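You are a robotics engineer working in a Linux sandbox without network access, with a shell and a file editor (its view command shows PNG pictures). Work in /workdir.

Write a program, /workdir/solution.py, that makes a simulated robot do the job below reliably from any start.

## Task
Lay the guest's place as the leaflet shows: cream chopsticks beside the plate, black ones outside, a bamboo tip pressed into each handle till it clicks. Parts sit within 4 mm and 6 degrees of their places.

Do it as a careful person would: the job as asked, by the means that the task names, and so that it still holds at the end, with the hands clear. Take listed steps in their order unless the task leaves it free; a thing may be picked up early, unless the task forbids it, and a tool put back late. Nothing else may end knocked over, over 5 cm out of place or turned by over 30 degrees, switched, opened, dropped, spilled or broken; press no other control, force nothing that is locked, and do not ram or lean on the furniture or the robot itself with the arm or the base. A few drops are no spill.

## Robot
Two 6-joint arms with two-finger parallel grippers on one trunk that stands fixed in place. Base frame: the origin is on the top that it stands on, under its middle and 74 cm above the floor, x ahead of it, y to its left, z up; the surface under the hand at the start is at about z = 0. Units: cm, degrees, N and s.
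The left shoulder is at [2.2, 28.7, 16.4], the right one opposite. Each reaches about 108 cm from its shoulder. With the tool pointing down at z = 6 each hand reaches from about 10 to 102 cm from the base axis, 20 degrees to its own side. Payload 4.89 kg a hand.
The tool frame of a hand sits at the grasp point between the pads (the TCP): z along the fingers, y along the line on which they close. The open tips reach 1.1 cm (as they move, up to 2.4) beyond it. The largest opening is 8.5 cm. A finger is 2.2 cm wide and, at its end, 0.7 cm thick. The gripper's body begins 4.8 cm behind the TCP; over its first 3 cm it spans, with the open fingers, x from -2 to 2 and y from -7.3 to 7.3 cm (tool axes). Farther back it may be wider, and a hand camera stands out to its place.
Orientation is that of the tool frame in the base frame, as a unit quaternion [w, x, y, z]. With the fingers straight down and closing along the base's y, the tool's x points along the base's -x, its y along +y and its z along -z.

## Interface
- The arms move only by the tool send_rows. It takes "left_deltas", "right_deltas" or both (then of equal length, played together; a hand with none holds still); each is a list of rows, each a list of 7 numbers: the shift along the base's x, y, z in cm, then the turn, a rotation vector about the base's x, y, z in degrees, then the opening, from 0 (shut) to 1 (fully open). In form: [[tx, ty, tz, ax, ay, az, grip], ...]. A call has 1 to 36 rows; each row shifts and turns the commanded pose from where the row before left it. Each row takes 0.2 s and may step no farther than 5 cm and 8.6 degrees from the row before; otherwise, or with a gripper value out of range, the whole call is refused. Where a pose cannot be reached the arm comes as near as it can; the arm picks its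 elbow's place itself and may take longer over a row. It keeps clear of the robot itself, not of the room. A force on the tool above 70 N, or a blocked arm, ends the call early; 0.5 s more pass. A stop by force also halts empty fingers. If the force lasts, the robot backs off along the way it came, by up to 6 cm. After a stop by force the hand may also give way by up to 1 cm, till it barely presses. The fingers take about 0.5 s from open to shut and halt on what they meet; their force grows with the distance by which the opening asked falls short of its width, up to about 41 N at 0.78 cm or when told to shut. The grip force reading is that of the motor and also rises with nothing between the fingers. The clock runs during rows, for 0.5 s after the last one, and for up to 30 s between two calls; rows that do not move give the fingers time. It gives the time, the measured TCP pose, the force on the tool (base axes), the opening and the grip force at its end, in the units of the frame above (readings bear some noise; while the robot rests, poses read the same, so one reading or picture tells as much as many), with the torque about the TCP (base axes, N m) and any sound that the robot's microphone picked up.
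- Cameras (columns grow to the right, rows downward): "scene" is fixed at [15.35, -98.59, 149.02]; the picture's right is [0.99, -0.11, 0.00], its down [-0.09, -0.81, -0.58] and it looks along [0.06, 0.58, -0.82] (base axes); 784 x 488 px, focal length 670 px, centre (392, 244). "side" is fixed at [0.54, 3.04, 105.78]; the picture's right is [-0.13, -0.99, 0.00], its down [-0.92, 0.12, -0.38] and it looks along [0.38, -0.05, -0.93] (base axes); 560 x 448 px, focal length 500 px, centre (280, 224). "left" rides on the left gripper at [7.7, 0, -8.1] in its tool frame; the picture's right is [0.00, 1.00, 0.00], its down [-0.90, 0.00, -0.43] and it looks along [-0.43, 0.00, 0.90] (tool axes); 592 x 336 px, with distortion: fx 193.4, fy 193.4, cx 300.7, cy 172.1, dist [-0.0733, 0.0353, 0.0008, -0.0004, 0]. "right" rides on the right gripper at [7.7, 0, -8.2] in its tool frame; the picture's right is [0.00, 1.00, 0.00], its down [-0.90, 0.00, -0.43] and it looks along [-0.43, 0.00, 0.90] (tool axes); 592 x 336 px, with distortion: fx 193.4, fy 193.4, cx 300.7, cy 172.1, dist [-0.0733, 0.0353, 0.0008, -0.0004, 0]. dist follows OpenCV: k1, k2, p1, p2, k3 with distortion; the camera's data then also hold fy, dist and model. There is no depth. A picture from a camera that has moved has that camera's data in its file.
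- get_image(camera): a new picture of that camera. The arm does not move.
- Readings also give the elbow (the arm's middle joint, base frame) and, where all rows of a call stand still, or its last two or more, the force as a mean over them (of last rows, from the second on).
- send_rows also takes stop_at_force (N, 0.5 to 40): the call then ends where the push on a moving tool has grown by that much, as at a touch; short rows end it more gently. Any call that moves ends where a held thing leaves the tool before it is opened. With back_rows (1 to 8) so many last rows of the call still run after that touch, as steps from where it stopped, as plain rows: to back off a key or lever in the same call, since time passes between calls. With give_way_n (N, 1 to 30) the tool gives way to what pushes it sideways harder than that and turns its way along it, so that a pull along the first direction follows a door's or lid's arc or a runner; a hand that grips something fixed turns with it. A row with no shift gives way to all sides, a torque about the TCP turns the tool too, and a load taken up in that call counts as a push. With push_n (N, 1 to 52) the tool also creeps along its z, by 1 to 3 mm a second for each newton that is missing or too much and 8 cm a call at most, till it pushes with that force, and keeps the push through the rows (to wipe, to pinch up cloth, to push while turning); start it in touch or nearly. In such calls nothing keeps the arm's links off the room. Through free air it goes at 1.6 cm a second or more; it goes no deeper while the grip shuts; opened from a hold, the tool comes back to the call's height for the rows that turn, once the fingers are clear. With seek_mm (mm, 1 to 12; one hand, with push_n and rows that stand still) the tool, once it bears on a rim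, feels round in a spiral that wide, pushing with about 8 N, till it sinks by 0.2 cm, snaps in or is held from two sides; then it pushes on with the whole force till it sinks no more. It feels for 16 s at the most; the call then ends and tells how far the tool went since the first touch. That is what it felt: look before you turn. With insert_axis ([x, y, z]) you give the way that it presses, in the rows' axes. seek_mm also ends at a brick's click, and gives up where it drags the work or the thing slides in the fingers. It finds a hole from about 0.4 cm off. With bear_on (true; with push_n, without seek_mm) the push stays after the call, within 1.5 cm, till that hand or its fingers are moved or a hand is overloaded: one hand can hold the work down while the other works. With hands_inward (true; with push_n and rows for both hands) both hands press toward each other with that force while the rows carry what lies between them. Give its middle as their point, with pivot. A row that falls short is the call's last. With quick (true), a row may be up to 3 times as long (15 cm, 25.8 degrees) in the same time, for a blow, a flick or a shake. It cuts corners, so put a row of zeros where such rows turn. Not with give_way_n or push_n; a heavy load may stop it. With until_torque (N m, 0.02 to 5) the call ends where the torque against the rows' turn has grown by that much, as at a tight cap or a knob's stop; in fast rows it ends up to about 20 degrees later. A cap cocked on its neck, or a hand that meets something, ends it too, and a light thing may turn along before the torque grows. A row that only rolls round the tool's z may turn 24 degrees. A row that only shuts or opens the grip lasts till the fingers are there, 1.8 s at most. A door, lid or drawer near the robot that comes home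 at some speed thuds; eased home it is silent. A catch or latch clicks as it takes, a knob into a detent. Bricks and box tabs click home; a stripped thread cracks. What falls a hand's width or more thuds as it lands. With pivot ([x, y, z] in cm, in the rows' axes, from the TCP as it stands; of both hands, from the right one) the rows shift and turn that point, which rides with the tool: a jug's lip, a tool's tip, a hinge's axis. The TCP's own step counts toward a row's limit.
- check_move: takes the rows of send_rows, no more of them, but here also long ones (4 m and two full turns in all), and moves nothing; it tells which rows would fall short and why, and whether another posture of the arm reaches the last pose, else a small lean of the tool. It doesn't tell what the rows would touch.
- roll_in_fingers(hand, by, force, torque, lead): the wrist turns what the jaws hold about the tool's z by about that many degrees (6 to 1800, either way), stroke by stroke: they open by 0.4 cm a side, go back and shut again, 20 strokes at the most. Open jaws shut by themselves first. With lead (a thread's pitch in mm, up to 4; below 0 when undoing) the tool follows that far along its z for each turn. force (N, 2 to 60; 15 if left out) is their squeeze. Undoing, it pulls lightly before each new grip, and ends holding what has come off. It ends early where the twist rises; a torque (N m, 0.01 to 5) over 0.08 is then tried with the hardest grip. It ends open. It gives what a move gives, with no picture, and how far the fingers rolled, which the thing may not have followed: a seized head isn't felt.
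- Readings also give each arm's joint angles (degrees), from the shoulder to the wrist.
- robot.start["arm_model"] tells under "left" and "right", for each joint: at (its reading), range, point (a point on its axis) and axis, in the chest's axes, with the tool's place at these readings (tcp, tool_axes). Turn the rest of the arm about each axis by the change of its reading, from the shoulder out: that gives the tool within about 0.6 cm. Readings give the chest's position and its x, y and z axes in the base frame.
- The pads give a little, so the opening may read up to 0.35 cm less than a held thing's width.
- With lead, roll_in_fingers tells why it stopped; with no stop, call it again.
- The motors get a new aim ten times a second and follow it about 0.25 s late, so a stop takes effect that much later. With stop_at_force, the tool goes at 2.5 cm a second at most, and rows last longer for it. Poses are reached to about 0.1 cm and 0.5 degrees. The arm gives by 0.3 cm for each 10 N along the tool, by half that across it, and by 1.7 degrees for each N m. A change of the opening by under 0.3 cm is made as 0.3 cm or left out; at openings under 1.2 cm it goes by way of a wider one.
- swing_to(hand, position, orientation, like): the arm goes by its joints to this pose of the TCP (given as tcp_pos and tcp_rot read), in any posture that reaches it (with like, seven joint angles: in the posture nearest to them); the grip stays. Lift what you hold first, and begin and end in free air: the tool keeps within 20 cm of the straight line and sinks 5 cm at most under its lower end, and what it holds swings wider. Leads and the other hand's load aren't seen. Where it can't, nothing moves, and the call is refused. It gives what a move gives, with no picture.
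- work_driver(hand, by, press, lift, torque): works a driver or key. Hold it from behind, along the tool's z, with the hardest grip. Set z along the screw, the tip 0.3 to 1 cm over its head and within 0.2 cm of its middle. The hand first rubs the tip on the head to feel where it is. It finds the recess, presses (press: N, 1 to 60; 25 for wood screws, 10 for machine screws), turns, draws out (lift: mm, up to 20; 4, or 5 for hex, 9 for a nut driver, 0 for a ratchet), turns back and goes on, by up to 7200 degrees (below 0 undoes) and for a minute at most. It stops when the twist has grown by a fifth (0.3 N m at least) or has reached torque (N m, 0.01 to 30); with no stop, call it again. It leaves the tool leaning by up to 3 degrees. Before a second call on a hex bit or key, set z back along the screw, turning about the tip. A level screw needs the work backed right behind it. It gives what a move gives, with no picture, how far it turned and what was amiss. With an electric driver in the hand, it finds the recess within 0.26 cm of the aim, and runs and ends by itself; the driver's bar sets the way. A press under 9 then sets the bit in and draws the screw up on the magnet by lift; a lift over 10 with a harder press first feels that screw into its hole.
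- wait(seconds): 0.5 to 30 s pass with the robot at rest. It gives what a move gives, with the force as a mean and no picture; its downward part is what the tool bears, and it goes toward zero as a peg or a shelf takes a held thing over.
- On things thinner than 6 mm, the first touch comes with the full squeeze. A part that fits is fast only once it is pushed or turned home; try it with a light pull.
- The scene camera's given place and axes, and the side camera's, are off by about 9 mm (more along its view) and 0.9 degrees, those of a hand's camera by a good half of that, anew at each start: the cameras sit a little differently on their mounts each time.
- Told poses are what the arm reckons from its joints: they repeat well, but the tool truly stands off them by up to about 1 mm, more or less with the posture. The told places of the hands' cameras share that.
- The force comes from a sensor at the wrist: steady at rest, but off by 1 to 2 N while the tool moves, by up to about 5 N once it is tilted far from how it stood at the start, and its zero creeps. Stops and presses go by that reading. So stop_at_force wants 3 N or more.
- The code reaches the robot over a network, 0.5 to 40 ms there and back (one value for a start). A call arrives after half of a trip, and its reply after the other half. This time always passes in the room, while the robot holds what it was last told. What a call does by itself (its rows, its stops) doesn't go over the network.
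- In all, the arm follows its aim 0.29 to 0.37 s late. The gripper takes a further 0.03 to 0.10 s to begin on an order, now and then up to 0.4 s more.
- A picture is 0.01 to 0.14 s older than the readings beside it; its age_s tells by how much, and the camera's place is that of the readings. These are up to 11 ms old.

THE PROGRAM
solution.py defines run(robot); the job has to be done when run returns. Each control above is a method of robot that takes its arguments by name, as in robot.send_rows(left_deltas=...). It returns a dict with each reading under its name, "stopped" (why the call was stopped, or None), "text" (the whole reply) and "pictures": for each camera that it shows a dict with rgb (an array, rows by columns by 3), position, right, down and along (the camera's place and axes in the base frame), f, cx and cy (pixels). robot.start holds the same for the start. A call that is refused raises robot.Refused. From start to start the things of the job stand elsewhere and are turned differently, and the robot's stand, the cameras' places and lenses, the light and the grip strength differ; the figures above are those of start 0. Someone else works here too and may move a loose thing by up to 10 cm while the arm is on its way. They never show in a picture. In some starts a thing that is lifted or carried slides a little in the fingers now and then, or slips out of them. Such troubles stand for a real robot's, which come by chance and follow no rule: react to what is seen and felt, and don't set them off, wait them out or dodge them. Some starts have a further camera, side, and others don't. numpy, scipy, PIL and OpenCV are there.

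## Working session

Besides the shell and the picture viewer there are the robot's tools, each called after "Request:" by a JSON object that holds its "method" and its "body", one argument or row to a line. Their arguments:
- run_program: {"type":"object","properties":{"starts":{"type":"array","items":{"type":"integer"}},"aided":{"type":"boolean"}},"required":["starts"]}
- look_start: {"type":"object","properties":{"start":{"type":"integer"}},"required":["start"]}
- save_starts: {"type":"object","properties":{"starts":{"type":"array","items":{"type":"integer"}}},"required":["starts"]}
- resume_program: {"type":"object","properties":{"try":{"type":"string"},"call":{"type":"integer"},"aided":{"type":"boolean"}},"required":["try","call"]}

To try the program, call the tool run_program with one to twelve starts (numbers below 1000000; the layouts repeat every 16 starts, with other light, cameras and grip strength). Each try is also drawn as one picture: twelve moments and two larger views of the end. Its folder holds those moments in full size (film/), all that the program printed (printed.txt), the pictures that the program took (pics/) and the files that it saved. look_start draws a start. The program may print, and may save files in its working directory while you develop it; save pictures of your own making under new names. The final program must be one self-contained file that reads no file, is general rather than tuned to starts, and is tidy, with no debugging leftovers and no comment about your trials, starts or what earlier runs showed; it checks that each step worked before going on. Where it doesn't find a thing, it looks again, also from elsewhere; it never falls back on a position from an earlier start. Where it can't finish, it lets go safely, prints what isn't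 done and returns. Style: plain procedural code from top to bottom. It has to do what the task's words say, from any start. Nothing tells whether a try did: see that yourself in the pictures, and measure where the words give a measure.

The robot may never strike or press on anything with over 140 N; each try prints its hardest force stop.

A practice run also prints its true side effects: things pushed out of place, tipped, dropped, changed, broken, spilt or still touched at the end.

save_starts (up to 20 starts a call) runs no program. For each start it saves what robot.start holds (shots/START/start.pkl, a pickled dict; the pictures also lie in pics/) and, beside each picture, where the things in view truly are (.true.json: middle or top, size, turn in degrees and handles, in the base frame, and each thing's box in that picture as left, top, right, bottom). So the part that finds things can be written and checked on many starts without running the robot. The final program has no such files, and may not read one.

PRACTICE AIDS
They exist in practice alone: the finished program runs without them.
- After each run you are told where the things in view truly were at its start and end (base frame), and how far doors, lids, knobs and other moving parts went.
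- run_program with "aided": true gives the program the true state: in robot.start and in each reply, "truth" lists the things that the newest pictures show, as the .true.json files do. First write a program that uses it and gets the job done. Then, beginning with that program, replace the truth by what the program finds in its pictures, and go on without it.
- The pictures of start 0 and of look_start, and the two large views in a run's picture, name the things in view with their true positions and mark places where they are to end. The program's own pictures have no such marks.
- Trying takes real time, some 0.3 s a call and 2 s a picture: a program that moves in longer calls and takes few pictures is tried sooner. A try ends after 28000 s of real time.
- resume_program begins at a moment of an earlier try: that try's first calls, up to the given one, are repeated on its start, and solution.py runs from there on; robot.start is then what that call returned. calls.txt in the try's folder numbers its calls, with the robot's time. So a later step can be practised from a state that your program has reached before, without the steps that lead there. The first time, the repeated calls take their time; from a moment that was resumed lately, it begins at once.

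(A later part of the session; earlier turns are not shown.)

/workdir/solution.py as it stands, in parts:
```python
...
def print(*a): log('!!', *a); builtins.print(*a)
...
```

Request:
{"method": "run_program", "body": {
  "starts": [0,1,7,14],
  "aided": true
}}

```text
start 0: the program ran to its end; ended at 852 s after 626 calls; force stops 0; side effects: none; picture: runs/021_start0/film.png
truly, at the start (base frame, cm): lacquer place board middle [30.2, 3.4, 0.7], turned -86.0 degrees; chopstick rest middle [26.2, 43.2, 1.4], turned -93.0 degrees; bone plate middle [43.0, 39.0, 1.7], turned -93.0 degrees; handleless cup middle [30.4, 32.0, 3.1], turned -93.0 degrees; cream chopstick handle middle [25.9, -22.2, 2.2], turned -87.0 degrees; cream chopstick handle middle [26.2, -27.2, 2.2], turned -87.0 degrees; black chopstick handle middle [26.4, -32.2, 2.2], turned -87.0 degrees; black chopstick handle middle [26.7, -37.2, 2.2], turned -87.0 degrees; bamboo tip middle [41.0, -21.5, 2.0], turned -87.0 degrees; bamboo tip middle [41.3, -26.5, 2.0], turned -87.0 degrees; bamboo tip middle [41.5, -31.4, 2.0], turned -87.0 degrees; bamboo tip middle [41.8, -36.5, 2.0], turned -87.0 degrees; place setting leaflet middle [58.6, 3.5, 13.3], turned -90.0 degrees; china tray middle [37.0, 39.4, 0.7], turned -93.0 degrees; chopstick tray middle [32.2, -29.4, 1.1], turned -87.0 degrees
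truly, at the end (base frame, cm): lacquer place board middle [30.2, 3.4, 0.7], turned -86.0 degrees; chopstick rest middle [36.2, -4.3, 1.9], turned -86.0 degrees; bone plate middle [43.0, 39.0, 1.7], turned -93.0 degrees; handleless cup middle [30.3, 32.0, 3.1], turned -88.0 degrees; cream chopstick handle middle [28.1, -0.4, 2.0], turned -86.0 degrees; cream chopstick handle middle [28.2, -3.0, 2.0], turned -86.0 degrees; black chopstick handle middle [28.6, -6.8, 2.0], turned -85.0 degrees; black chopstick handle middle [28.8, -9.4, 2.0], turned -86.0 degrees; bamboo tip middle [39.2, 0.4, 2.7], turned -84.0 degrees; bamboo tip middle [39.3, -2.2, 2.7], turned -84.0 degrees; bamboo tip middle [39.7, -5.9, 2.7], turned -87.0 degrees; bamboo tip middle [39.9, -8.6, 2.7], turned -84.0 degrees; china tray middle [37.0, 39.4, 0.7], turned -93.0 degrees; red napkin middle [51.5, -83.8, 2.3], its own corners [[47.6, -81.2, 0.1], [51.3, -93.6, 0.1], [55.9, -82.3, 3.9], [54.9, -72.1, 0.4]], 18% lying open; chopstick tray middle [32.2, -29.4, 1.1], turned -87.0 degrees
Setback: no cup part is where one was expected.
Setback: no cup part is where one was expected.
Setback: no cup part is where one was expected.
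Not done: cup, plate.
errors [ 0.1   0.19  0.28  0.16  0.16  0.45  0.54  0.44  0.43 21.6  33.56]
calls {'send_rows': 330, 'check_move': 180, 'get_image': 116} real 1329 cpu 46

start 1: the program ran to its end; ended at 386 s after 246 calls; force stops 0; side effects: none; picture: runs/021_start1/film.png
truly, at the start (base frame, cm): lacquer place board middle [30.3, -0.5, 0.7], turned -13.0 degrees; chopstick rest middle [28.5, 39.3, 1.4], turned -97.0 degrees; bone plate middle [45.0, 34.1, 1.7], turned -97.0 degrees; handleless cup middle [31.9, 27.8, 3.1], turned -97.0 degrees; cream chopstick handle middle [30.0, -24.7, 2.2], turned -88.0 degrees; cream chopstick handle middle [30.1, -29.7, 2.2], turned -88.0 degrees; black chopstick handle middle [30.3, -34.7, 2.2], turned -88.0 degrees; black chopstick handle middle [30.4, -39.7, 2.2], turned -88.0 degrees; bamboo tip middle [45.1, -24.4, 2.0], turned -88.0 degrees; bamboo tip middle [45.2, -29.4, 2.0], turned -88.0 degrees; bamboo tip middle [45.4, -34.3, 2.0], turned -89.0 degrees; bamboo tip middle [45.5, -39.4, 2.0], turned -88.0 degrees; place setting leaflet middle [64.0, -3.4, 13.3], turned -89.0 degrees; chopstick tray middle [36.2, -32.1, 1.1], turned -88.0 degrees; china tray middle [39.0, 34.9, 0.7], turned -97.0 degrees
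truly, at the end (base frame, cm): lacquer place board middle [30.3, -0.5, 0.7], turned -13.0 degrees; chopstick rest middle [29.1, 39.3, 1.4], turned -96.0 degrees; bone plate middle [45.0, 34.1, 1.7], turned -97.0 degrees; handleless cup middle [31.9, 27.8, 3.1], turned -97.0 degrees; cream chopstick handle middle [30.0, -24.7, 2.2], turned -88.0 degrees; cream chopstick handle middle [30.1, -29.7, 2.2], turned -88.0 degrees; black chopstick handle middle [30.3, -34.7, 2.2], turned -88.0 degrees; black chopstick handle middle [30.4, -39.7, 2.2], turned -88.0 degrees; bamboo tip middle [45.1, -24.4, 2.0], turned -88.0 degrees; bamboo tip middle [45.2, -29.4, 2.0], turned -88.0 degrees; bamboo tip middle [45.4, -34.3, 2.0], turned -89.0 degrees; bamboo tip middle [45.5, -39.4, 2.0], turned -88.0 degrees; china tray middle [39.0, 34.9, 0.7], turned -97.0 degrees; chopstick tray middle [36.2, -32.1, 1.1], turned -88.0 degrees
Setback: the chopstick rest does not settle in its place.
Setback: the chopstick rest does not settle in its place.
Setback: the chopstick rest does not settle in its place.
Not done: chopstick rest, cream handle 1, cream handle 2, black handle 3, black handle 4, tip 1, tip 2, tip 3, tip 4, cup, plate.
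errors [37.74 21.51 21.51 31.27 31.59 33.34 32.17 30.78 30.07 20.02 44.22]
calls {'send_rows': 127, 'check_move': 63, 'get_image': 56} real 579 cpu 46

start 7: the program ran to its end; ended at 348 s after 228 calls; force stops 0; side effects: none; picture: runs/021_start7/film.png
truly, at the start (base frame, cm): lacquer place board middle [31.0, 9.2, 0.7], turned 169.0 degrees; chopstick rest middle [26.2, 46.3, 1.4], turned -94.0 degrees; bone plate middle [42.9, 41.9, 1.7], turned -94.0 degrees; handleless cup middle [30.2, 35.0, 3.1], turned -94.0 degrees; cream chopstick handle middle [30.1, -16.1, 2.2], turned -87.0 degrees; cream chopstick handle middle [30.4, -21.1, 2.2], turned -87.0 degrees; black chopstick handle middle [30.6, -26.1, 2.2], turned -87.0 degrees; black chopstick handle middle [30.9, -31.1, 2.2], turned -87.0 degrees; bamboo tip middle [45.2, -15.4, 2.0], turned -87.0 degrees; bamboo tip middle [45.5, -20.4, 2.0], turned -87.0 degrees; bamboo tip middle [45.7, -25.3, 2.0], turned -87.0 degrees; bamboo tip middle [46.0, -30.4, 2.0], turned -87.0 degrees; place setting leaflet middle [65.6, 11.0, 13.3], turned -94.0 degrees; chopstick tray middle [36.4, -23.3, 1.1], turned -87.0 degrees; china tray middle [36.9, 42.3, 0.7], turned -94.0 degrees
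truly, at the end (base frame, cm): lacquer place board middle [31.0, 9.2, 0.7], turned 169.0 degrees; chopstick rest middle [26.2, 46.4, 1.4], turned -94.0 degrees; bone plate middle [42.9, 41.9, 1.7], turned -94.0 degrees; handleless cup middle [30.2, 35.0, 3.1], turned -94.0 degrees; cream chopstick handle middle [30.1, -16.1, 2.2], turned -87.0 degrees; cream chopstick handle middle [30.4, -21.1, 2.2], turned -87.0 degrees; black chopstick handle middle [30.6, -26.1, 2.2], turned -87.0 degrees; black chopstick handle middle [30.9, -31.1, 2.2], turned -87.0 degrees; bamboo tip middle [45.2, -15.4, 2.0], turned -87.0 degrees; bamboo tip middle [45.5, -20.4, 2.0], turned -87.0 degrees; bamboo tip middle [45.7, -25.3, 2.0], turned -87.0 degrees; bamboo tip middle [46.0, -30.4, 2.0], turned -87.0 degrees; china tray middle [36.9, 42.3, 0.7], turned -94.0 degrees
Setback: no rest part is where one was expected.
Setback: no rest part is where one was expected.
Setback: the chopstick rest does not settle in its place.
Setback: the right hand has no clear way.
Not done: chopstick rest, cream handle 1, cream handle 2, black handle 3, black handle 4, tip 1, tip 2, tip 3, tip 4, cup, plate.
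errors [41.1  28.31 29.15 40.55 41.7  25.64 27.96 31.44 33.85 36.03 29.8 ]
calls {'send_rows': 108, 'check_move': 68, 'get_image': 52} real 515 cpu 43

start 14: the program ran to its end; ended at 473 s after 324 calls; force stops 0; side effects: none; picture: runs/021_start14/film.png
truly, at the start (base frame, cm): lacquer place board middle [30.5, -1.2, 0.7], turned 86.0 degrees; chopstick rest middle [25.5, 36.4, 1.4], turned -88.0 degrees; bone plate middle [42.6, 33.9, 1.7], turned -88.0 degrees; handleless cup middle [30.7, 25.6, 3.1], turned -88.0 degrees; cream chopstick handle middle [32.1, -26.0, 2.2], turned -90.0 degrees; cream chopstick handle middle [32.1, -31.0, 2.2], turned -90.0 degrees; black chopstick handle middle [32.1, -36.0, 2.2], turned -90.0 degrees; black chopstick handle middle [32.1, -41.0, 2.2], turned -90.0 degrees; bamboo tip middle [47.3, -26.0, 2.0], turned -90.0 degrees; bamboo tip middle [47.3, -31.0, 2.0], turned -90.0 degrees; bamboo tip middle [47.3, -36.0, 2.0], turned -90.0 degrees; bamboo tip middle [47.3, -41.0, 2.0], turned -90.0 degrees; place setting leaflet middle [66.0, -0.9, 13.3], turned -90.0 degrees; chopstick tray middle [38.1, -33.5, 1.1], turned -90.0 degrees; china tray middle [36.6, 33.7, 0.7], turned -88.0 degrees
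truly, at the end (base frame, cm): lacquer place board middle [30.5, -1.2, 0.7], turned 86.0 degrees; chopstick rest middle [25.6, 7.4, 1.9], turned -94.0 degrees; bone plate middle [42.6, 33.9, 1.7], turned -88.0 degrees; handleless cup middle [30.7, 25.6, 3.1], turned -88.0 degrees; cream chopstick handle middle [33.1, 2.3, 2.0], turned 86.0 degrees; cream chopstick handle middle [33.2, 5.0, 2.0], turned 86.0 degrees; black chopstick handle middle [33.6, 8.7, 2.0], turned 86.0 degrees; black chopstick handle middle [33.8, 11.4, 2.0], turned 86.0 degrees; bamboo tip middle [47.5, -25.9, 2.0], turned -91.0 degrees; bamboo tip middle [47.3, -31.0, 2.0], turned -90.0 degrees; bamboo tip middle [47.2, -35.9, 2.0], turned -90.0 degrees; bamboo tip middle [47.2, -41.0, 2.0], turned -90.0 degrees; china tray middle [36.6, 33.7, 0.7], turned -88.0 degrees; chopstick tray middle [38.1, -33.4, 1.1], turned -90.0 degrees
Setback: the right hand has no clear way.
Setback: the right hand has no clear way.
Setback: the right hand has no clear way.
Not done: tip 1, tip 2, tip 3, tip 4, cup, plate.
errors [ 0.08  0.13  0.1   0.13  0.17 38.94 40.79 43.63 45.65 35.07 43.93]
calls {'send_rows': 165, 'check_move': 88, 'get_image': 71} real 685 cpu 48
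```

```bash
cd /workdir/runs; grep -v "miss\|stock\|sweep\|calibrate" 021_start0/log.txt | sed 's/  */ /g' | cut -c1-170 | awk '/== lay chopstick rest/,/== lay cream handle 2/' ; grep -v "miss\|stock\|sweep\|calibrate" 021_start0/log.txt | sed 's/  */ /g' | cut -c1-190 | awk '/== join tip 1/,/== join tip 3/'
```

```text
== lay chopstick rest [26.18 43.23 1.4 86.84 0. ] t 68.6
 plan ('right', array([ -1.08, 0. , 2.32, 180. , 25. , 0. ]), 180)
 [v018 right take lay call 67]
 sight rest moved [ 0.01 -0.04 0. 0.04 0. ] err [-0.04 0.02 0. -0.12 0. ] clar [1.12]
 feel right ['take'] asked 4.01 went 3.89 aside [-0.1 0.04 0.02] False [ 1. -0.1 -1.4]
 [v019 right set_down lay call 74]
 sight rest moved [-0. 0.03 0. 0.01 0. ] err [0.02 0.04 0.05 0.3 0.25] clar [1.6]
 >> 130.6 right set_down lay : stopped in row 23 (right hand): touch [ 0.4 0.5 -1.2] 2.21
 feel right ['set_down'] asked 2.72 went 2.03 aside [ 0.02 -0.03 -0. ] True [ 0.4 0.5 -1.2]
 [v020 right inspect lay call 81]
 sight rest moved [ 0.01 0.25 0. -0.11 0. ] err [-0.01 -0.12 0. 0.26 0. ] clar [1.18]
 inspect chopstick rest 0.22 [ 0. -0.22] board err [-0.05 0. ]
 plan ('right', array([ 1.08, 0. , 2.32, 0. , 25. , 0. ]), 180)
 [v021 right take lay call 87]
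 sight rest moved [ 0.01 -0.15 0. -0.04 0. ] err [-0.02 0.03 0. 0.22 0. ] clar [1.5]
 feel right ['take'] asked 4.02 went 3.98 aside [-0.02 -0. 0. ] False [-0.8 0.4 2. ]
 [v022 right set_down lay call 92]
 sight rest moved [-0. 0.03 -0. -0.6 0. ] err [-0.01 0.01 0.02 -0.34 0.1 ] clar [1.46]
 >> 158.6 right set_down lay : stopped in row 18 (right hand): touch [-0.7 -0.1 2.1] 2.21
 feel right ['set_down'] asked 2.70 went 1.58 aside [ 0.03 -0.03 -0. ] True [-0.7 -0.1 2.1]
 [v023 right set_down lay call 96]
 sight rest moved [-0.02 -0.01 0. 0.14 0. ] err [-0.04 0.05 0.06 -0.67 0.18] clar [1.44]
 >> 164.9 right set_down lay : stopped in row 17 (right hand): touch [-1. -0.2 2.7] 2.21
 feel right ['set_down'] asked 2.65 went 1.51 aside [-0.05 0.04 -0. ] True [-1. -0.2 2.7]
 [v024 right set_down lay call 100]
 sight rest moved [ 0. -0.02 -0. 0.05 0. ] err [ 0.01 -0.02 -0. -0.63 0.18] clar [1.48]
 >> 172.0 right set_down lay : stopped in row 21 (right hand): touch [-1.2 0. 2.6] 2.21
 feel right ['set_down'] asked 2.61 went 1.82 aside [ 0.03 0.01 -0. ] True [-1.2 0. 2.6]
 [v025 right inspect lay call 107]
 sight rest moved [-0.02 0.03 0. 0.68 0. ] err [ 0.04 -0.03 0. 0.63 0. ] clar [1.4]
 inspect chopstick rest 0.03 [ 0.01 -0.03] board err [-0.05 -0.05]
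== lay cream handle 1 [ 25.98 -22.24 2.2 3.09 0. ] t 176.5
 plan ('right', array([0.3 , 0. , 2.11, 0. , 8. , 0. ]), 0)
 [v026 right take lay call 112]
 sight cream moved [ 0.05 0.01 0. -0.25 0. ] err [ 0.13 -0.03 0. -0.16 0. ] clar [1.35]
 feel right ['take'] asked 3.99 went 4.03 aside [ 0.01 0.1 -0. ] False [-0.1 -0.4 0.4]
 [v027 right set_down lay call 119]
 sight cream moved [-0.02 0.14 -0. 0.34 0. ] err [0.04 0.04 0.07 0.63 0.15] clar [1.27]
 >> 199.4 right set_down lay : stopped in row 22 (right hand): touch [0.5 0.5 0.4] 0.89
 feel right ['set_down'] asked 2.73 went 1.97 aside [ 0.03 -0. -0. ] True [0.5 0.5 0.4]
 [v028 right inspect lay call 126]
 sight cream moved [-0.12 -0.04 0. -0.17 0. ] err [-0.06 0.03 0.04 0.46 0.1 ] clar [1.22]
 inspect cream handle 1 0.11 [ 0.07 -0.09] board err [-0.06 0.05]
== lay cream handle 2 [ 26.15 -27.23 2.2 3.03 0. ] t 204.7
== join tip 1 [ 40.98 -21.49 2. 3.19 0. ] t 282.9
 plan ('left', array([ 0.94, 0. , 1.61, 0. , 20. , 0. ]), array([ -3.35, 0. , 2.12, 180. , 22. , 0. ]))
 [v038 left take join call 197]
 sight tip moved [ 0.04 0.03 0. -0.08 0. ] err [0.02 0.04 0. 0.1 0. ] clar [1.49]
 feel left ['take'] asked 4.00 went 4.05 aside [-0.03 0.13 0.01] False [ 0.4 -0.3 1.6]
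 unreach ['look_from_aside', 'join'] {'right': array([ 35., 13., 9., 4., -10., 0.])} right hand would fall short: row 1, 2 (row 1: the arm would meet the other arm; short by 10.2 cm and 1.0 
 [v039 right look_from_aside join call 212]
 [v040 right take join call 215]
 sight cream moved [ 0.12 -0. 0. -0.14 0. ] err [0.06 0.03 0.04 0.32 0.1 ] clar [1.3]
 feel right ['take'] asked 4.01 went 4.07 aside [0.1 0.06 0.05] False [-1.1 0.6 0.6]
 [v041 left join call 220]
 sight tip moved [ 0.02 0.17 0.18 0. -1.42] err [ 0.03 0.07 0.14 -1.57 -0.25] clar [1.48 0.93]
 sight cream moved [ 0.07 0.17 -0. -1.27 0. ] err [ 0.12 0.15 0.02 -1.4 0.1 ] clar [1.55]
 >> 335.0 left press_home join : heard: snap [11.9 0.6 -0.1] 0.53
 feel left ['press_home'] asked 2.60 went 2.27 aside [-0.01 0.11 0.05] False [11.9 0.6 -0.1]
 feel left ['press_home'] asked 0.59 went 0.23 aside [ 0.01 -0.03 -0.08] False [4.2 0.3 0.8]
 [v042 right set_down join call 226]
 sight cream moved [-0.13 0.03 0. 0.05 0. ] err [-0.08 0.04 0.05 -0.08 0.1 ] clar [1.68]
 >> 342.1 right set_down join : stopped in row 6 (right hand): touch [-0.5 0.6 0.6] 0.89
 feel right ['set_down'] asked 0.99 went 0.28 aside [ 0.01 -0. -0. ] True [-0.5 0.6 0.6]
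 [v043 left inspect join call 235]
 sight cream moved [-0.2 0.03 0. -0.4 0. ] err [-0.27 0.06 0.04 -0.47 0.1 ] clar [1.18]
 inspect cream handle 1 0.24 [ 0.04 -0.24] board err [-0.02 0.05]
== lay cream handle 1 [28.03 -0.46 2.03 3.53 4.1 ] t 353.6
 plan ('right', array([0.3 , 0. , 2.11, 0. , 8. , 0. ]), 0)
 [v044 right take lay join call 241]
 sight cream moved [ 0.32 -0. -0. 0.38 0. ] err [ 0.05 0.05 0.05 -0.1 0.1 ] clar [1.22]
 feel right ['take'] asked 4.00 went 3.98 aside [ 0.13 0.05 -0.01] False [-0.2 0.2 0.7]
 [v045 right set_down lay join call 246]
 sight cream moved [ 0.13 0.07 -0. 0.22 0. ] err [ 0.16 -0.01 0.04 0.12 0.1 ] clar [1.26]
 >> 376.2 right set_down lay join : stopped in row 23 (right hand): touch [0.4 0. 0.9] 0.89
 feel right ['set_down'] asked 2.71 went 1.98 aside [ 0.05 0.03 -0. ] True [0.4 0. 0.9]
 [v046 right inspect lay join call 253]
 sight cream moved [-0.22 -0.06 0. 0.13 0. ] err [-0.03 0.02 0.03 0.25 0.1 ] clar [1.29]
 inspect cream handle 1 0.2 [ 0.07 -0.18] board err [-0.03 0.06]
 plan ('right', array([0.3 , 0. , 2.11, 0. , 8. , 0. ]), 0)
 [v047 right take lay join call 257]
 sight cream moved [ 0.14 0.05 0. -0.49 0. ] err [ 0.11 0.08 0.03 -0.23 0.1 ] clar [1.26]
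 feel right ['take'] asked 3.99 went 4.04 aside [ 0.09 0.04 -0.01] False [ 0.4 -0.2 1.3]
 [v048 right set_down lay join call 262]
 sight cream moved [-0.05 0.07 -0. 0.29 0. ] err [0.01 0.04 0.01 0.06 0.1 ] clar [1.2]
 >> 397.1 right set_down lay join : stopped in row 22 (right hand): touch [0.1 0.1 0.5] 0.89
 feel right ['set_down'] asked 2.68 went 1.98 aside [ 0.01 0.02 -0. ] True [0.1 0.1 0.5]
 [v049 right inspect lay join call 269]
 sight cream moved [-0.02 -0.05 0. -0.42 0. ] err [ 0.01 -0.02 0.04 -0.37 0.1 ] clar [1.15]
 inspect cream handle 1 0.04 [ 0.01 -0.02] board err [-0.05 0.05]
== join tip 2 [ 41.28 -26.47 2. 3.07 0. ] t 401.9
 plan ('left', array([ 0.94, 0. , 1.61, 0. , 20. , 0. ]), array([ -3.35, 0. , 2.12, 180. , 22. , 0. ]))
 [v050 left take join call 284]
 sight tip moved [-0. 0.02 0. 0.2 0. ] err [-0.02 0.05 0. 0.27 0. ] clar [1.34]
 feel left ['take'] asked 4.03 went 4.08 aside [-0.07 0.07 0.02] False [-0.2 0.4 0.9]
 unreach ['look_from_aside', 'join'] {'right': array([ 35., 10., 9., 4., -10., 0.])} right hand would fall short: row 1, 2 (row 1: the arm would meet the other arm; short by 9.9 cm and 2.0 d
 [v051 right look_from_aside join call 299]
 [v052 right take join call 302]
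 sight cream moved [-0.02 0.01 0. 0.18 0. ] err [-0.1 0.01 0.04 0.41 0.1 ] clar [1.28]
 feel right ['take'] asked 3.98 went 4.05 aside [0.06 0.02 0.03] False [-0.1 0.1 0.4]
 [v053 left join call 307]
 sight tip moved [ 0.02 0.1 0.12 0. -0.39] err [-0.01 0.05 0.02 -2.01 -0.44] clar [1.46 0.95]
 sight cream moved [ 0.17 0.03 0. -0.18 0. ] err [0.08 0.01 0.05 0.23 0.1 ] clar [1.57]
 >> 454.0 left press_home join : heard: snap [11.1 2.1 -0.2] 0.53
 feel left ['press_home'] asked 2.60 went 2.27 aside [ 0. -0.05 0.03] False [11.1 2.1 -0.2]
 feel left ['press_home'] asked 0.56 went 0.22 aside [ 0. 0.03 -0.04] False [3.9 2.5 0.2]
 [v054 right set_down join call 313]
 sight cream moved [ 0.18 -0.03 0. 0.07 0. ] err [ 0.14 -0.07 0.03 0.72 -0.12] clar [1.37]
 >> 461.0 right set_down join : stopped in row 5 (right hand): touch [-0.5 0. 0. ] 0.89
 feel right ['set_down'] asked 1.01 went 0.21 aside [-0.02 -0.02 -0. ] True [-0.5 0. 0. ]
 [v055 left inspect join call 322]
 sight cream moved [-0.08 0.08 0. -0.57 0. ] err [ 0.07 0.08 0.03 -0.33 0.1 ] clar [1.23]
 inspect cream handle 2 0.18 [ 0.02 -0.18] board err [-0.04 0.06]
== join tip 3 [ 41.49 -31.38 2. 2.86 0. ] t 472.5
```

```bash
cd /workdir/runs; grep "^final" 021_start0/log.txt; grep -v "miss\|stock\|sweep\|calibrate" 021_start0/log.txt | sed 's/  */ /g' | cut -c1-190 | awk '/== join tip 3/,/Setback/' | grep -v "feel\|>>\|\[v0"; ls 021_start0 021_start0/film | grep -v pkl; cat ../start0/pics/000_side.true.json | head -c 1500
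```

```text
final chopstick rest [-0.08 -0.06 -0.  ]
final cream handle 1 [-0.07 -0.18 -0.04]
final cream handle 2 [-0.07 -0.27 -0.04]
final black handle 3 [-0.05 -0.15 -0.04]
final black handle 4 [-0.04 -0.15 -0.04]
final tip 1 [-0.04 -0.43 -0.15]
final tip 2 [-0.04 -0.52 -0.15]
final tip 3 [-0.12 -0.4  -0.15]
final tip 4 [-0.01 -0.4  -0.15]
final cup [-20.75  -5.96  -0.5 ]
final plate [-26.79  20.2   -0.5 ]
== join tip 3 [ 41.49 -31.38 2. 2.86 0. ] t 472.5
 plan ('right', array([ 0.94, 0. , 1.61, 0. , 20. , 0. ]), array([-2.8 , 0. , 2.11, 0. , -8. , 0. ]))
 sight tip moved [-0.03 0.03 0. -0.24 0. ] err [-0.03 0.04 0. -0.38 0. ] clar [1.52]
 unreach ['look_from_aside', 'join'] {'left': array([ 38., -19., 9., 4., -10., 0.])} left hand would fall short: row 1, 2 (row 1: the arm would meet the other arm; short by 16.2 cm and 3.0 d
 unreach ['look_from_aside', 'join'] {'left': array([ 34., -19., 9., 4., -10., 0.])} left hand would fall short: row 1, 2 (row 1: the arm would meet the other arm; short by 14.6 cm and 3.0 d
 unreach ['look_from_aside', 'join'] {'left': array([ 30., -20., 9., 4., -10., 0.])} left hand would fall short: row 2 (row 2: the arm would meet the other arm; short by 5.0 cm and 0.0 degre
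 sight black moved [0.21 0.11 0. 1.44 0. ] err [0.38 0.14 0.04 2.06 0.1 ] clar [0.73]
 sight tip moved [ 0.01 0.06 0.18 0. -0.39] err [-0.03 0.01 0.18 1.73 -0.2 ] clar [1.4 0.76]
 sight black moved [-0.28 -0.06 -0. -0.87 0. ] err [ 0.02 0.1 -0.01 -0.81 0.1 ] clar [1.45]
 sight black moved [-0.06 -0.12 -0. -0.02 0. ] err [ 0.31 0.03 -0.02 0.04 1.1 ] clar [1.12]
 sight black moved [-0.35 -0.07 -0. 0.05 0. ] err [-0.04 -0.05 0.02 0.62 0.1 ] clar [0.9]
 inspect black handle 3 0.29 [ 0.01 -0.29] board err [-0.09 0.01]
== lay black handle 3 [28.37 -6.85 2.01 4.62 4.1 ] t 531.5
 plan ('right', array([0.3 , 0. , 2.11, 0. , 8. , 0. ]), 0)
 sight black moved [-0.05 0.05 0. 0.05 0. ] err [-0.08 -0. 0.02 0.66 0.1 ] clar [0.89]
 sight black moved [ 0.15 0.09 -0. -0.48 0. ] err [ 0.08 0.1 -0.04 0.17 0.1 ] clar [1.23]
 sight black moved [ 0.1 -0.14 -0. -0.59 0. ] err [ 0.15 -0.07 0.04 -1.42 0.1 ] clar [0.86]
 inspect black handle 3 0.21 [0.2 0.06] board err [-0.07 0.08]
 plan ('right', array([0.3 , 0. , 2.11, 0. , 8. , 0. ]), 0)
 sight black moved [-0.22 0.15 0. 0.92 0. ] err [-0.07 0.09 0.04 -0.5 0.1 ] clar [0.94]
 sight black moved [ 0.15 0.1 -0. -0.35 0. ] err [0.06 0.1 0.02 0.15 0.1 ] clar [1.28]
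 sight black moved [-0.11 -0.11 -0. 0.87 0. ] err [-0.03 -0.02 0.03 1.02 0.1 ] clar [0.92]
 inspect black handle 3 0.16 [ 0.11 -0.12] board err [-0.07 0.03]
== join tip 4 [ 41.72 -36.46 2. 3.05 0. ] t 574.5
 plan ('right', array([ 0.94, 0. , 1.61, 0. , 20. , 0. ]), array([-2.8 , 0. , 2.11, 0. , -8. , 0. ]))
 sight tip moved [-0.01 -0.01 0. -0.28 0. ] err [ 0. -0.07 0. -0.23 0. ] clar [1.39]
 unreach ['look_from_aside', 'join'] {'left': array([ 38., -22., 9., 4., -10., 0.])} left hand would fall short: row 1, 2 (row 1: the arm would meet the other arm; short by 16.8 cm and 2.0 d
 unreach ['look_from_aside', 'join'] {'left': array([ 34., -22., 9., 4., -10., 0.])} left hand would fall short: row 1, 2 (row 1: the arm would meet the other arm; short by 15.2 cm and 2.0 d
 unreach ['look_from_aside', 'join'] {'left': array([ 30., -22., 9., 4., -10., 0.])} left hand would fall short: row 1, 2 (row 1: the arm would meet the other arm; short by 1.5 cm and 0.0 de
 sight black moved [0.3 0.31 0. 1.59 0. ] err [0.36 0.31 0.03 0.33 0.1 ] clar [0.72]
 sight tip moved [-0.06 0.09 0.26 0. 0.42] err [-0.03 -0.06 0.2 -2.35 1.25] clar [1.37 0.86]
 sight black moved [-0.2 -0.13 0. -0.1 0. ] err [ 0.13 -0.06 -0.01 -0.12 0.1 ] clar [1.54]
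 sight black moved [-0.03 -0.09 -0. -0.07 0. ] err [0.3 0.01 0.02 0.03 0.22] clar [1.1]
 sight black moved [-0.4 0.02 -0. -0.37 0. ] err [-0.1 -0. 0.02 0.2 0.1 ] clar [0.92]
 inspect black handle 4 0.36 [-0.03 -0.36] board err [-0.1 0.02]
== lay black handle 4 [28.49 -9.41 2.01 4.2 4.1 ] t 629.4
 plan ('right', array([0.3 , 0. , 2.11, 0. , 8. , 0. ]), 0)
 sight black moved [0. 0.02 0. 0.03 0. ] err [-0.1 0.02 0.02 0.23 0.1 ] clar [0.96]
 sight black moved [ 0.16 0.07 -0. -0.02 0. ] err [0.11 0.05 0.08 0.21 0.1 ] clar [1.27]
 sight black moved [-0.12 -0.08 -0. 0.65 0. ] err [-0.09 -0.02 0.04 0.86 0.1 ] clar [0.85]
 inspect black handle 4 0.13 [ 0.03 -0.13] board err [-0.1 0.04]
== lay cup [30.38 32.02 3.1 -2.98 0. ] t 651.2
 plan ('left', array([0. , 0. , 1.2, 0. , 0. , 0. ]), 90)
 sight cup moved [ 0.02 -0.02 0. 0. 0. ] err [ 0.01 -0. 0. 0. ] clar [0.98]
 sight FAILED cup exp-truth [0.11 0.03 0.02 0. ]
!! Setback: no cup part is where one was expected.
021_start0:
calls.txt
film
film.png
log.txt
pics
printed.txt
solution.py

021_start0/film:
00_0s.png
01_28s.png
02_59s.png
03_132s.png
04_175s.png
05_226s.png
06_281s.png
07_354s.png
08_444s.png
09_616s.png
10_760s.png
11_852s.pngcat: ../start0/pics/000_side.true.json: No such file or directory
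```

View /workdir/runs/021_start0/film.png

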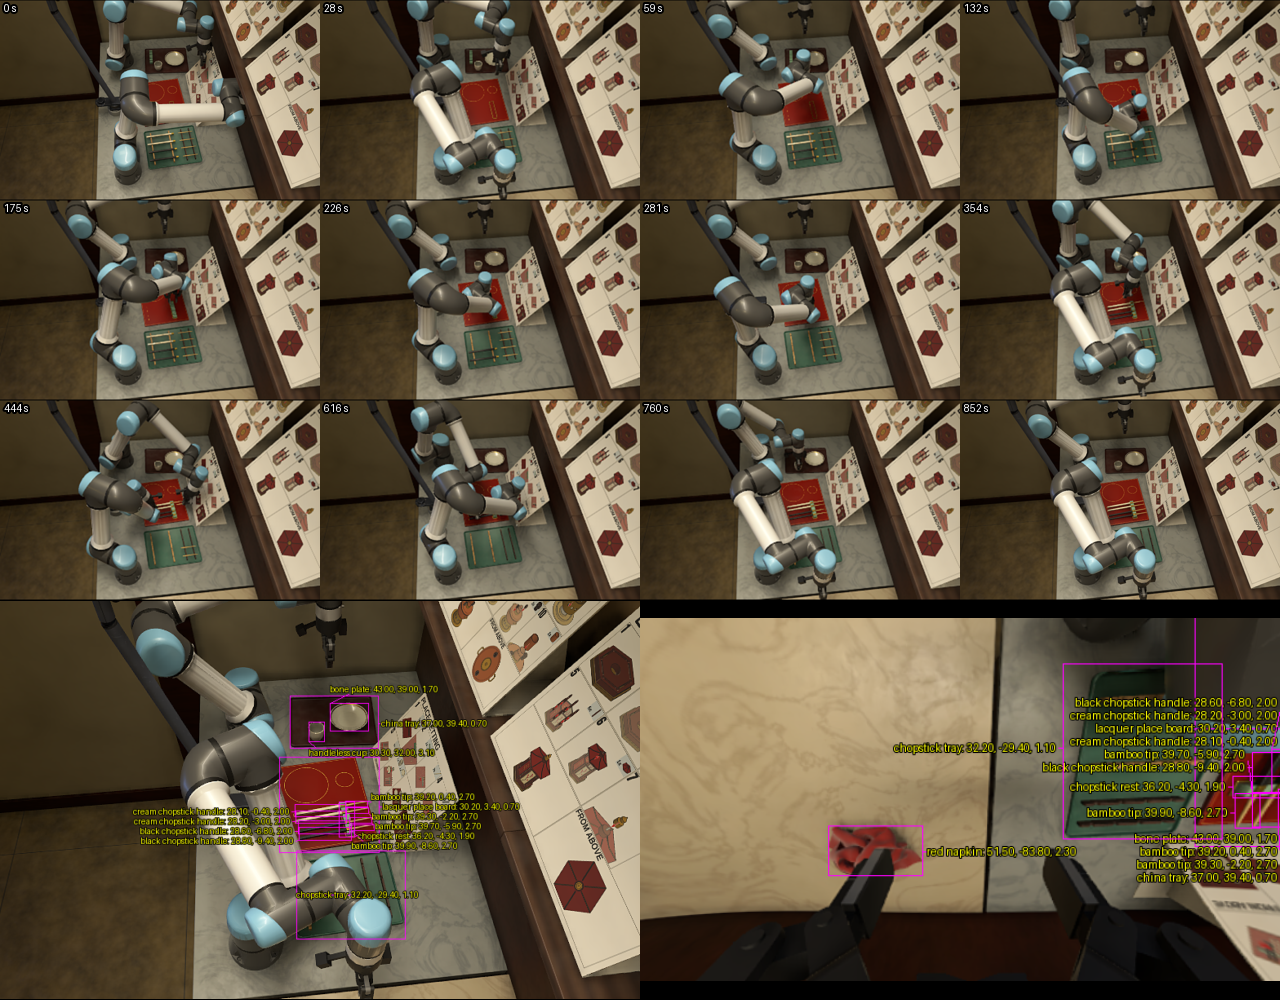

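```bash
cd /workdir; ls -t view | head -70 | tr '\n' ' '; ls runs | tr '\n' ' '; grep -rn "SEATED\b.*=\|BUTT_V.*=" dev/old/*.py runs/0{08,09,10,11,12,13,14,15,16}*/solution.py 2>/dev/null | grep -v "displaced\|new_part" | cut -c1-140 | head -20
```

```text
a.png b.png c.png l2.png l1.png side_3.png side_2.png side_1.png side_0.png scene_3.png scene_2.png scene_1.png scene_0.png 002_start1 003_start0 004_start0 005_start0 006_start12 007_start12 008_start0 009_start0 010_start0 011_start0 012_start0 013_start0 014_start0 015_start0 016_start0 017_start1 017_start12 017_start14 017_start7 018_start12 018_start13 019_start0 019_start1 019_start14 019_start7 020_start10 020_start11 020_start12 020_start13 020_start15 020_start2 020_start3 020_start4 020_start5 020_start6 020_start8 020_start9 021_start0 021_start1 021_start14 021_start7 dev/old/p1_base.py:31:DASH_V, BUTT_V = -10.77, -10.5
dev/old/p1_base.py:36:SEATED = 11.38
runs/008_start0/solution.py:32:DASH_V, BUTT_V = -10.77, -10.5
runs/009_start0/solution.py:32:DASH_V, BUTT_V = -10.77, -10.5
runs/010_start0/solution.py:32:DASH_V, BUTT_V = -10.77, -10.5
runs/011_start0/solution.py:32:DASH_V, BUTT_V = -10.77, -10.5
runs/012_start0/solution.py:32:DASH_V, BUTT_V = -10.77, -10.5
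runs/013_start0/solution.py:32:DASH_V, BUTT_V = -10.77, -10.5
runs/014_start0/solution.py:32:DASH_V, BUTT_V = -10.77, -10.5
runs/015_start0/solution.py:32:DASH_V, BUTT_V = -10.77, -10.5
runs/016_start0/solution.py:31:DASH_V, BUTT_V = -10.77, -10.5
runs/016_start0/solution.py:36:SEATED = 11.38
```

```bash
cd /workdir; ls runs/004_start0 runs/005_start0 | head -50 | tr '\n' ' '; python3 -c "
import cv2
for n in ('l1','l2'): print(cv2.imread(f'view/{n}.png').shape)"; grep -n "def run" -A28 runs/004_start0/solution.py | cut -c1-160 | head -50
```

```text
runs/004_start0: board_side.pkl board_top.pkl calls.txt china_top.pkl dash_side.pkl dash_top.pkl film film.png frame_top.pkl handles_top.pkl pics plate_side.pkl plate_top.pkl printed.txt rest_side.pkl rest_top.pkl solution.py tips_top.pkl tray_obl.pkl tray_side.pkl tray_side2.pkl tray_top.pkl  runs/005_start0: cal_left0.pkl cal_left1.pkl cal_left2.pkl cal_left3.pkl cal_left4.pkl cal_left5.pkl cal_left6.pkl cal_left7.pkl cal_left8.pkl cal_left9.pkl cal_right0.pkl cal_right1.pkl cal_right2.pkl cal_right3.pkl cal_right4.pkl cal_right5.pkl cal_right6.pkl cal_right7.pkl cal_right8.pkl cal_right9.pkl calls.txt film film.png fing_left0.pkl fing_left1.7.pkl (1350, 1260, 3)
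(1350, 1260, 3)
60:def run(robot):
61-    init(robot)
62-    move('left', [38, 35, 35], DOWN)
63-    move('right', [38, -20, 35], DOWN)
64-    V = ry(25.5) @ DOWN
65-    cam_to('right', [30, 3, 32], V, 'board_top')
66-    cam_to('right', [36, -3, 15], V, 'frame_top')
67-    cam_to('right', [21, -4, 15], V, 'dash_top')
68-    cam_to('right', [31, -29, 32], V, 'tray_top')
69-    cam_to('right', [40, -29, 16], V, 'tips_top')
70-    cam_to('right', [27, -29, 16], V, 'handles_top')
71-    cam_to('right', [30, -29, 18], DOWN, 'tray_obl')
72-    R = rz(90) @ ry(-45) @ DOWN
73-    move('right', [38, -35, 25], R)
74-    cam_to('right', [38, -44, 8], R, 'tray_side')
75-    cam_to('right', [26, -44, 8], R, 'tray_side2')
76-    move('right', [35, -25, 20], R)
77-    cam_to('right', [35, -17, 7], R, 'board_side')
78-    cam_to('right', [22, -17, 7], R, 'dash_side')
79-    move('right', [35, 0, 20], R)
80-    move('left', [38, 55, 40], DOWN)
81-    R = rz(90) @ ry(-55) @ DOWN
82-    move('right', [38, 15, 20], R)
83-    cam_to('right', [40, 19, 6.5], R, 'plate_side')
84-    move('right', [36, 15, 20], R)
85-    move('right', [36, -20, 30], DOWN)
86-    cam_to('left', [36, 39, 32], V, 'china_top')
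87-    cam_to('left', [27, 42, 16], V, 'rest_top')
88-    cam_to('left', [42, 39, 18], V, 'plate_top')
```

View /workdir/view/l2.png

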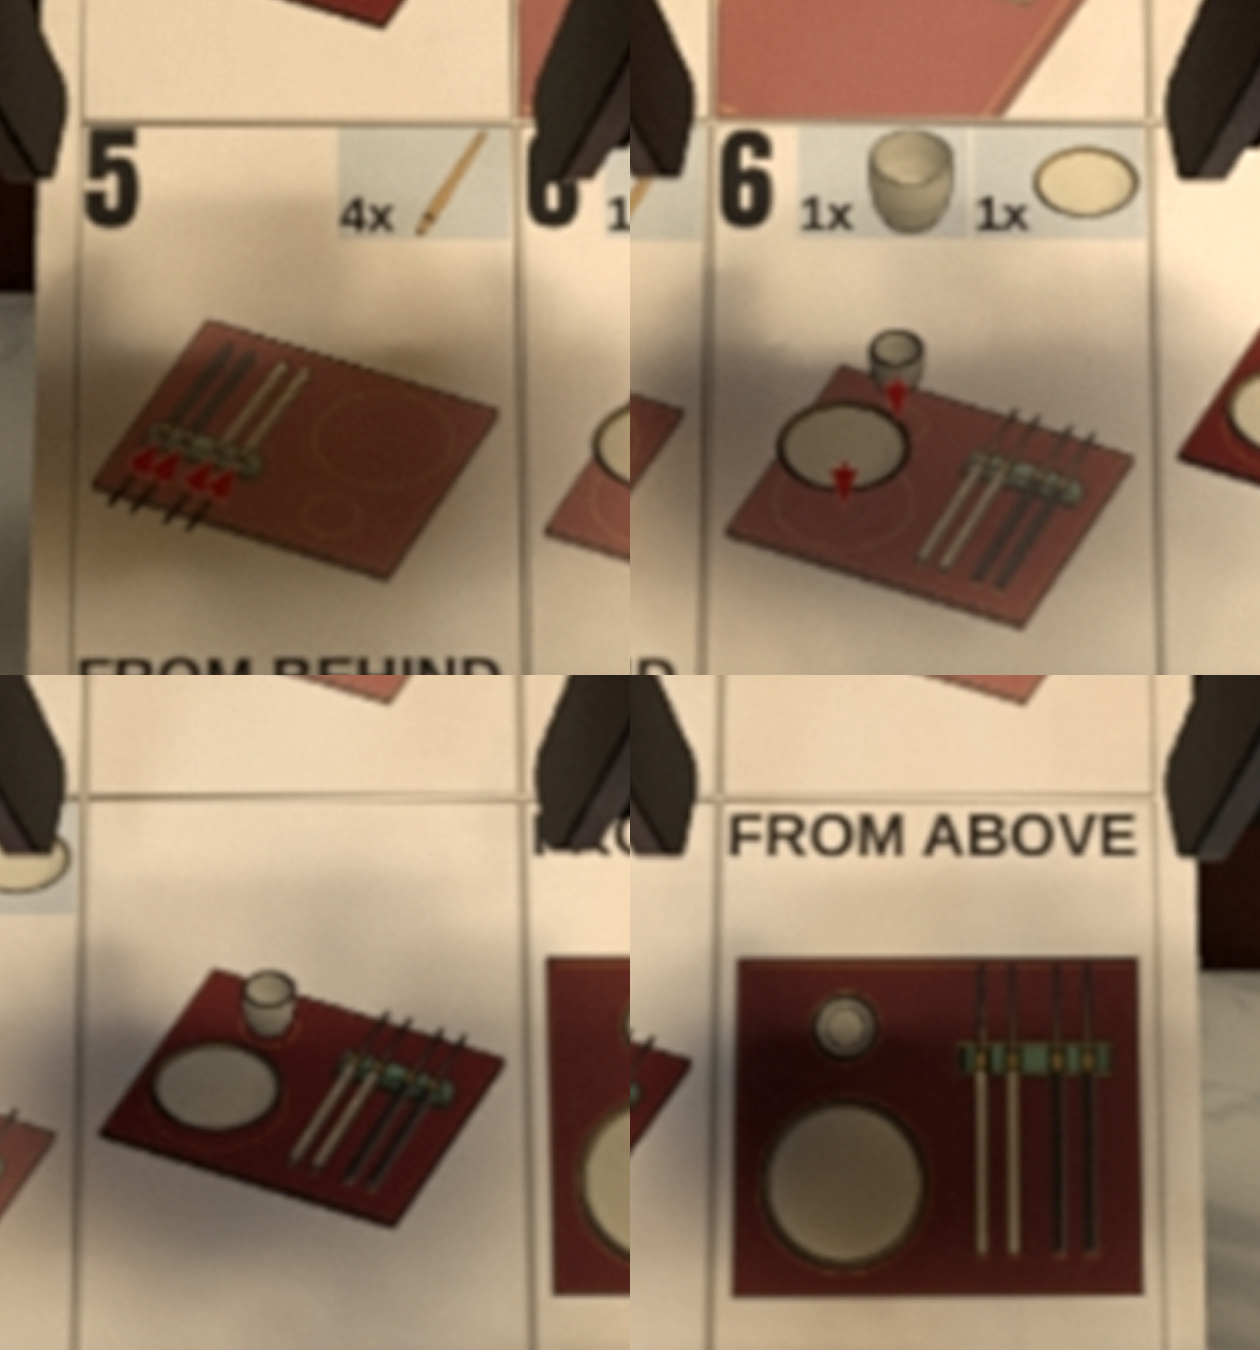

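```bash
cd /workdir/runs; f(){ grep -v "stock\|sweep\|calibrate\|find_board" $1/log.txt | sed 's/  */ /g' | cut -c1-170; }; f 021_start1 | awk '/== lay/,/Setback/' | grep -v ">>" | head -32; echo; f 021_start7 | awk '/== lay/,/Setback/' | grep -v ">>\|miss" | head -50; echo; f 021_start14 | awk '/== join/,/Setback/' | head -16
```

```text
== lay chopstick rest [28.49 39.28 1.4 82.82 0. ] t 65.7
 plan ('right', array([ -1.08, 0. , 2.32, 180. , 25. , 0. ]), 180)
 miss right ['travel', 'take'] [ 0.07 -0.09 0.14 -0.1 -0.15 -0.28]
 [v018 right take lay call 67]
 sight rest moved [-0.01 -0.05 0. 0.43 0. ] err [0.03 0.04 0. 0.25 0. ] clar [1.11]
 miss right ['take', 'lay'] [ 0.08 -0.08 0.06 0.15 0.05 0.19]
 feel right ['take'] asked 4.04 went 3.94 aside [ 0.07 -0.01 -0. ] False [-1.6 -0.4 2.2]
 [v019 right set_down lay call 74]
 sight rest moved [ 0.02 -0.11 -0. 0.79 0. ] err [ 0.06 0.01 0.03 0.16 -1.2 ] clar [1.12]
 miss right ['set_down', 'lay'] [-0.04 -0.07 -0.01 -0.16 0.16 -0.26]
 feel right ['set_down'] asked 2.71 went 1.60 aside [ 0. -0.01 -0. ] True [-1.8 0.2 1.4]
 [v020 right set_down lay call 78]
 sight rest moved [ 0.02 -0.03 0. 0.14 0. ] err [ 0.06 0.04 0.04 0.39 -0.84] clar [1.16]
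 feel right ['set_down'] asked 2.62 went 1.51 aside [-0.01 -0.01 -0. ] True [-1.5 -0.1 1.6]
 [v021 right set_down lay call 82]
 sight rest moved [ 0. 0. -0. 0.2 0. ] err [ 0.01 0.07 -0.02 0.57 -1.3 ] clar [1.17]
 feel right ['set_down'] asked 2.60 went 1.49 aside [-0.05 -0.03 -0. ] True [-1.4 -0.1 1.4]
 miss right ['set_down', 'lay'] [ 0.09 0.01 0.02 -0. 0. 0. ]
 [v022 right set_down lay call 86]
 sight rest moved [-0.02 0.02 0. 0.03 0. ] err [ 0.07 -0.04 0.03 1.15 -0.84] clar [1.14]
 feel right ['set_down'] asked 2.62 went 1.49 aside [-0.02 0.02 -0. ] True [-1.6 0.1 1.2]
 miss right ['set_down', 'lay'] [ 0.03 0.01 0.02 0.48 -0.14 0.01]
!! Setback: the chopstick rest does not settle in its place.
== lay chopstick rest [28.76 39.34 1.4 83.18 0. ] t 201.6
 miss left ['travel', 'park'] [0.06 0.06 0.02 0. 0.11 0. ]
 plan ('right', array([ -1.08, 0. , 2.32, 180. , 25. , 0. ]), 180)
 miss right ['travel', 'take'] [-0.06 0.05 -0.14 0.1 -0.14 0.01]
 [v034 right take lay call 140]
 sight rest moved [-0.03 -0.07 0. 0.33 0. ] err [ 0.1 0.04 0. -0.49 0. ] clar [1.17]
 miss right ['take', 'lay'] [ 0.05 0.03 -0.06 -0.29 0.05 0.16]
 feel right ['take'] asked 3.96 went 3.93 aside [ 0.03 -0.03 -0.01] False [-1. -0.3 2.3]
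 miss right ['travel', 'lay'] [ 0.13 0.05 0.03 -0.09 0.2 -0.1 ]

== lay chopstick rest [26.15 46.26 1.4 85.83 0. ] t 68.1
 plan ('right', array([ -1.08, 0. , 2.32, 180. , 25. , 0. ]), 0)
 [v018 right take lay call 67]
 sight rest moved [ 0.02 -0.15 0. -0.25 0. ] err [ 0.02 0.1 0. -0.43 0. ] clar [1.19]
 feel right ['take'] asked 4.02 went 3.91 aside [-0.03 0.03 0.01] False [-0.2 0.3 2.3]
 [v019 right set_down lay call 74]
 sight rest moved [-1.81 0.04 0. -0.12 0. ] err [ 1.91 -0.03 -0.03 -1. 0.29] clar [1.05]
 feel right ['set_down'] asked 2.67 went 1.55 aside [ 0. 0.02 -0. ] True [-2.1 0.1 1.3]
 [v020 right set_down lay call 78]
 sight FAILED rest exp-truth [ 1.93 -0.02 -0.03 -1.06 -1.21]
!! Setback: no rest part is where one was expected.
== lay chopstick rest [26.17 46.28 1.4 86.03 0. ] t 187.1
 plan ('right', array([ -1.08, 0. , 2.32, 180. , 25. , 0. ]), 0)
 [v032 right take lay call 129]
 sight rest moved [ 0.02 -0.14 0. -0.41 0. ] err [ 0. 0.12 0. -0.37 0. ] clar [1.19]
 feel right ['take'] asked 4.03 went 3.89 aside [-0. -0.01 -0.01] False [-0.4 0.4 2.2]
 [v033 right set_down lay call 136]
 sight rest moved [-2.07 -0.01 -0. -0. 0. ] err [ 2.16 -0. -0.02 -0.65 -0.09] clar [1.14]
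 feel right ['set_down'] asked 2.72 went 1.64 aside [ 0. -0. -0.] True [-1.8 0.6 1. ]
 [v034 right set_down lay call 140]
 sight FAILED rest exp-truth [ 2.19 0.01 -0.03 -0.65 -0.09]
!! Setback: no rest part is where one was expected.
== lay chopstick rest [25.96 46.17 0.8 88.3 -8.2 ] t 278.1
 plan ('right', array([ -1.08, 0. , 2.32, 180. , 25. , 0. ]), 0)
 [v046 right take lay call 191]
 sight rest moved [ 0.06 -0.38 -0. -3.16 0. ] err [ 0.07 0.14 -0.61 -0.86 -8.2 ] clar [0.97]
 feel right ['take'] asked 4.03 went 3.94 aside [-0. 0.08 0.02] False [-0.1 0.3 2. ]
 [v047 right set_down lay call 198]
 sight rest moved [ 0.26 -0.01 0. -0.46 0. ] err [-0.3 0.08 -0.55 -1.14 -7.9 ] clar [1.31]
 feel right ['set_down'] asked 2.69 went 1.70 aside [-0.03 0.04 -0. ] True [-2.1 0.1 0.9]
 [v048 right set_down lay call 202]
 sight rest moved [-0. 0.01 0. -0. 0. ] err [-0.28 0.02 -0.6 -1.14 -7.9 ] clar [1.31]
 feel right ['set_down'] asked 2.48 went 1.52 aside [-0.02 0. -0. ] True [-2.1 0.2 1.3]
 [v049 right set_down lay call 206]
 sight rest moved [ 0. -0.03 -0. 1.05 0. ] err [-0.25 0.13 -0.58 0.5 -7.92] clar [1.34]
 feel right ['set_down'] asked 2.46 went 1.10 aside [-0. -0.01 -0. ] True [-2.4 0.2 1.4]
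 [v050 right set_down lay call 210]
 sight rest moved [-0.01 -0.02 0. 0.37 0. ] err [-0.27 0.11 -0.61 0.8 -7.9 ] clar [1.28]
 feel right ['set_down'] asked 2.88 went 1.51 aside [ 0.01 -0.01 -0. ] True [-2. 0.3 1.4]
!! Setback: the chopstick rest does not settle in its place.

== join tip 1 [ 47.23 -26.12 2. 0.34 0. ] t 284.6
 plan ('right', array([ 0.94, 0.5 , 1.53, -6.42, 18.98, -19.07]), array([-2.8 , 0. , 2.11, 0. , -8. , 0. ]))
 miss right ['travel', 'take'] [ 0.15 -0.07 -0.04 0.4 -0.18 -0.08]
 [v035 right take join call 175]
 sight tip moved [ 0.08 0.16 0. -0.48 0. ] err [ 0.01 0.03 0. -0.13 0. ] clar [1.63]
 feel right ['take'] asked 3.99 went 4.10 aside [ 0.03 -0.01 -0.01] False [-1.3 1. 0.5]
 miss right ['join'] [ 0.01 -0.02 0.02 0.18 0.4 0.1 ]
!! Setback: the right hand has no clear way.
== join tip 1 [ 47.33 -26.04 2. -0.19 0. ] t 364.8
 plan ('right', array([ 0.94, 0.5 , 1.53, -6.42, 18.98, -19.07]), array([-2.8 , 0. , 2.11, 0. , -8. , 0. ]))
 [v052 right take join call 244]
 sight tip moved [-0.02 0.07 0. -0.27 0. ] err [ 0.01 0.04 0. -0.46 0. ] clar [1.59]
 feel right ['take'] asked 3.97 went 4.08 aside [ 0.02 -0.04 0. ] False [-1.1 0.8 0.7]
 miss right ['join'] [ 0.01 0.01 0.06 -0.47 0.04 0.03]
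!! Setback: the right hand has no clear way.
== join tip 1 [ 47.38 -26.05 2. -0.45 0. ] t 442.8
```

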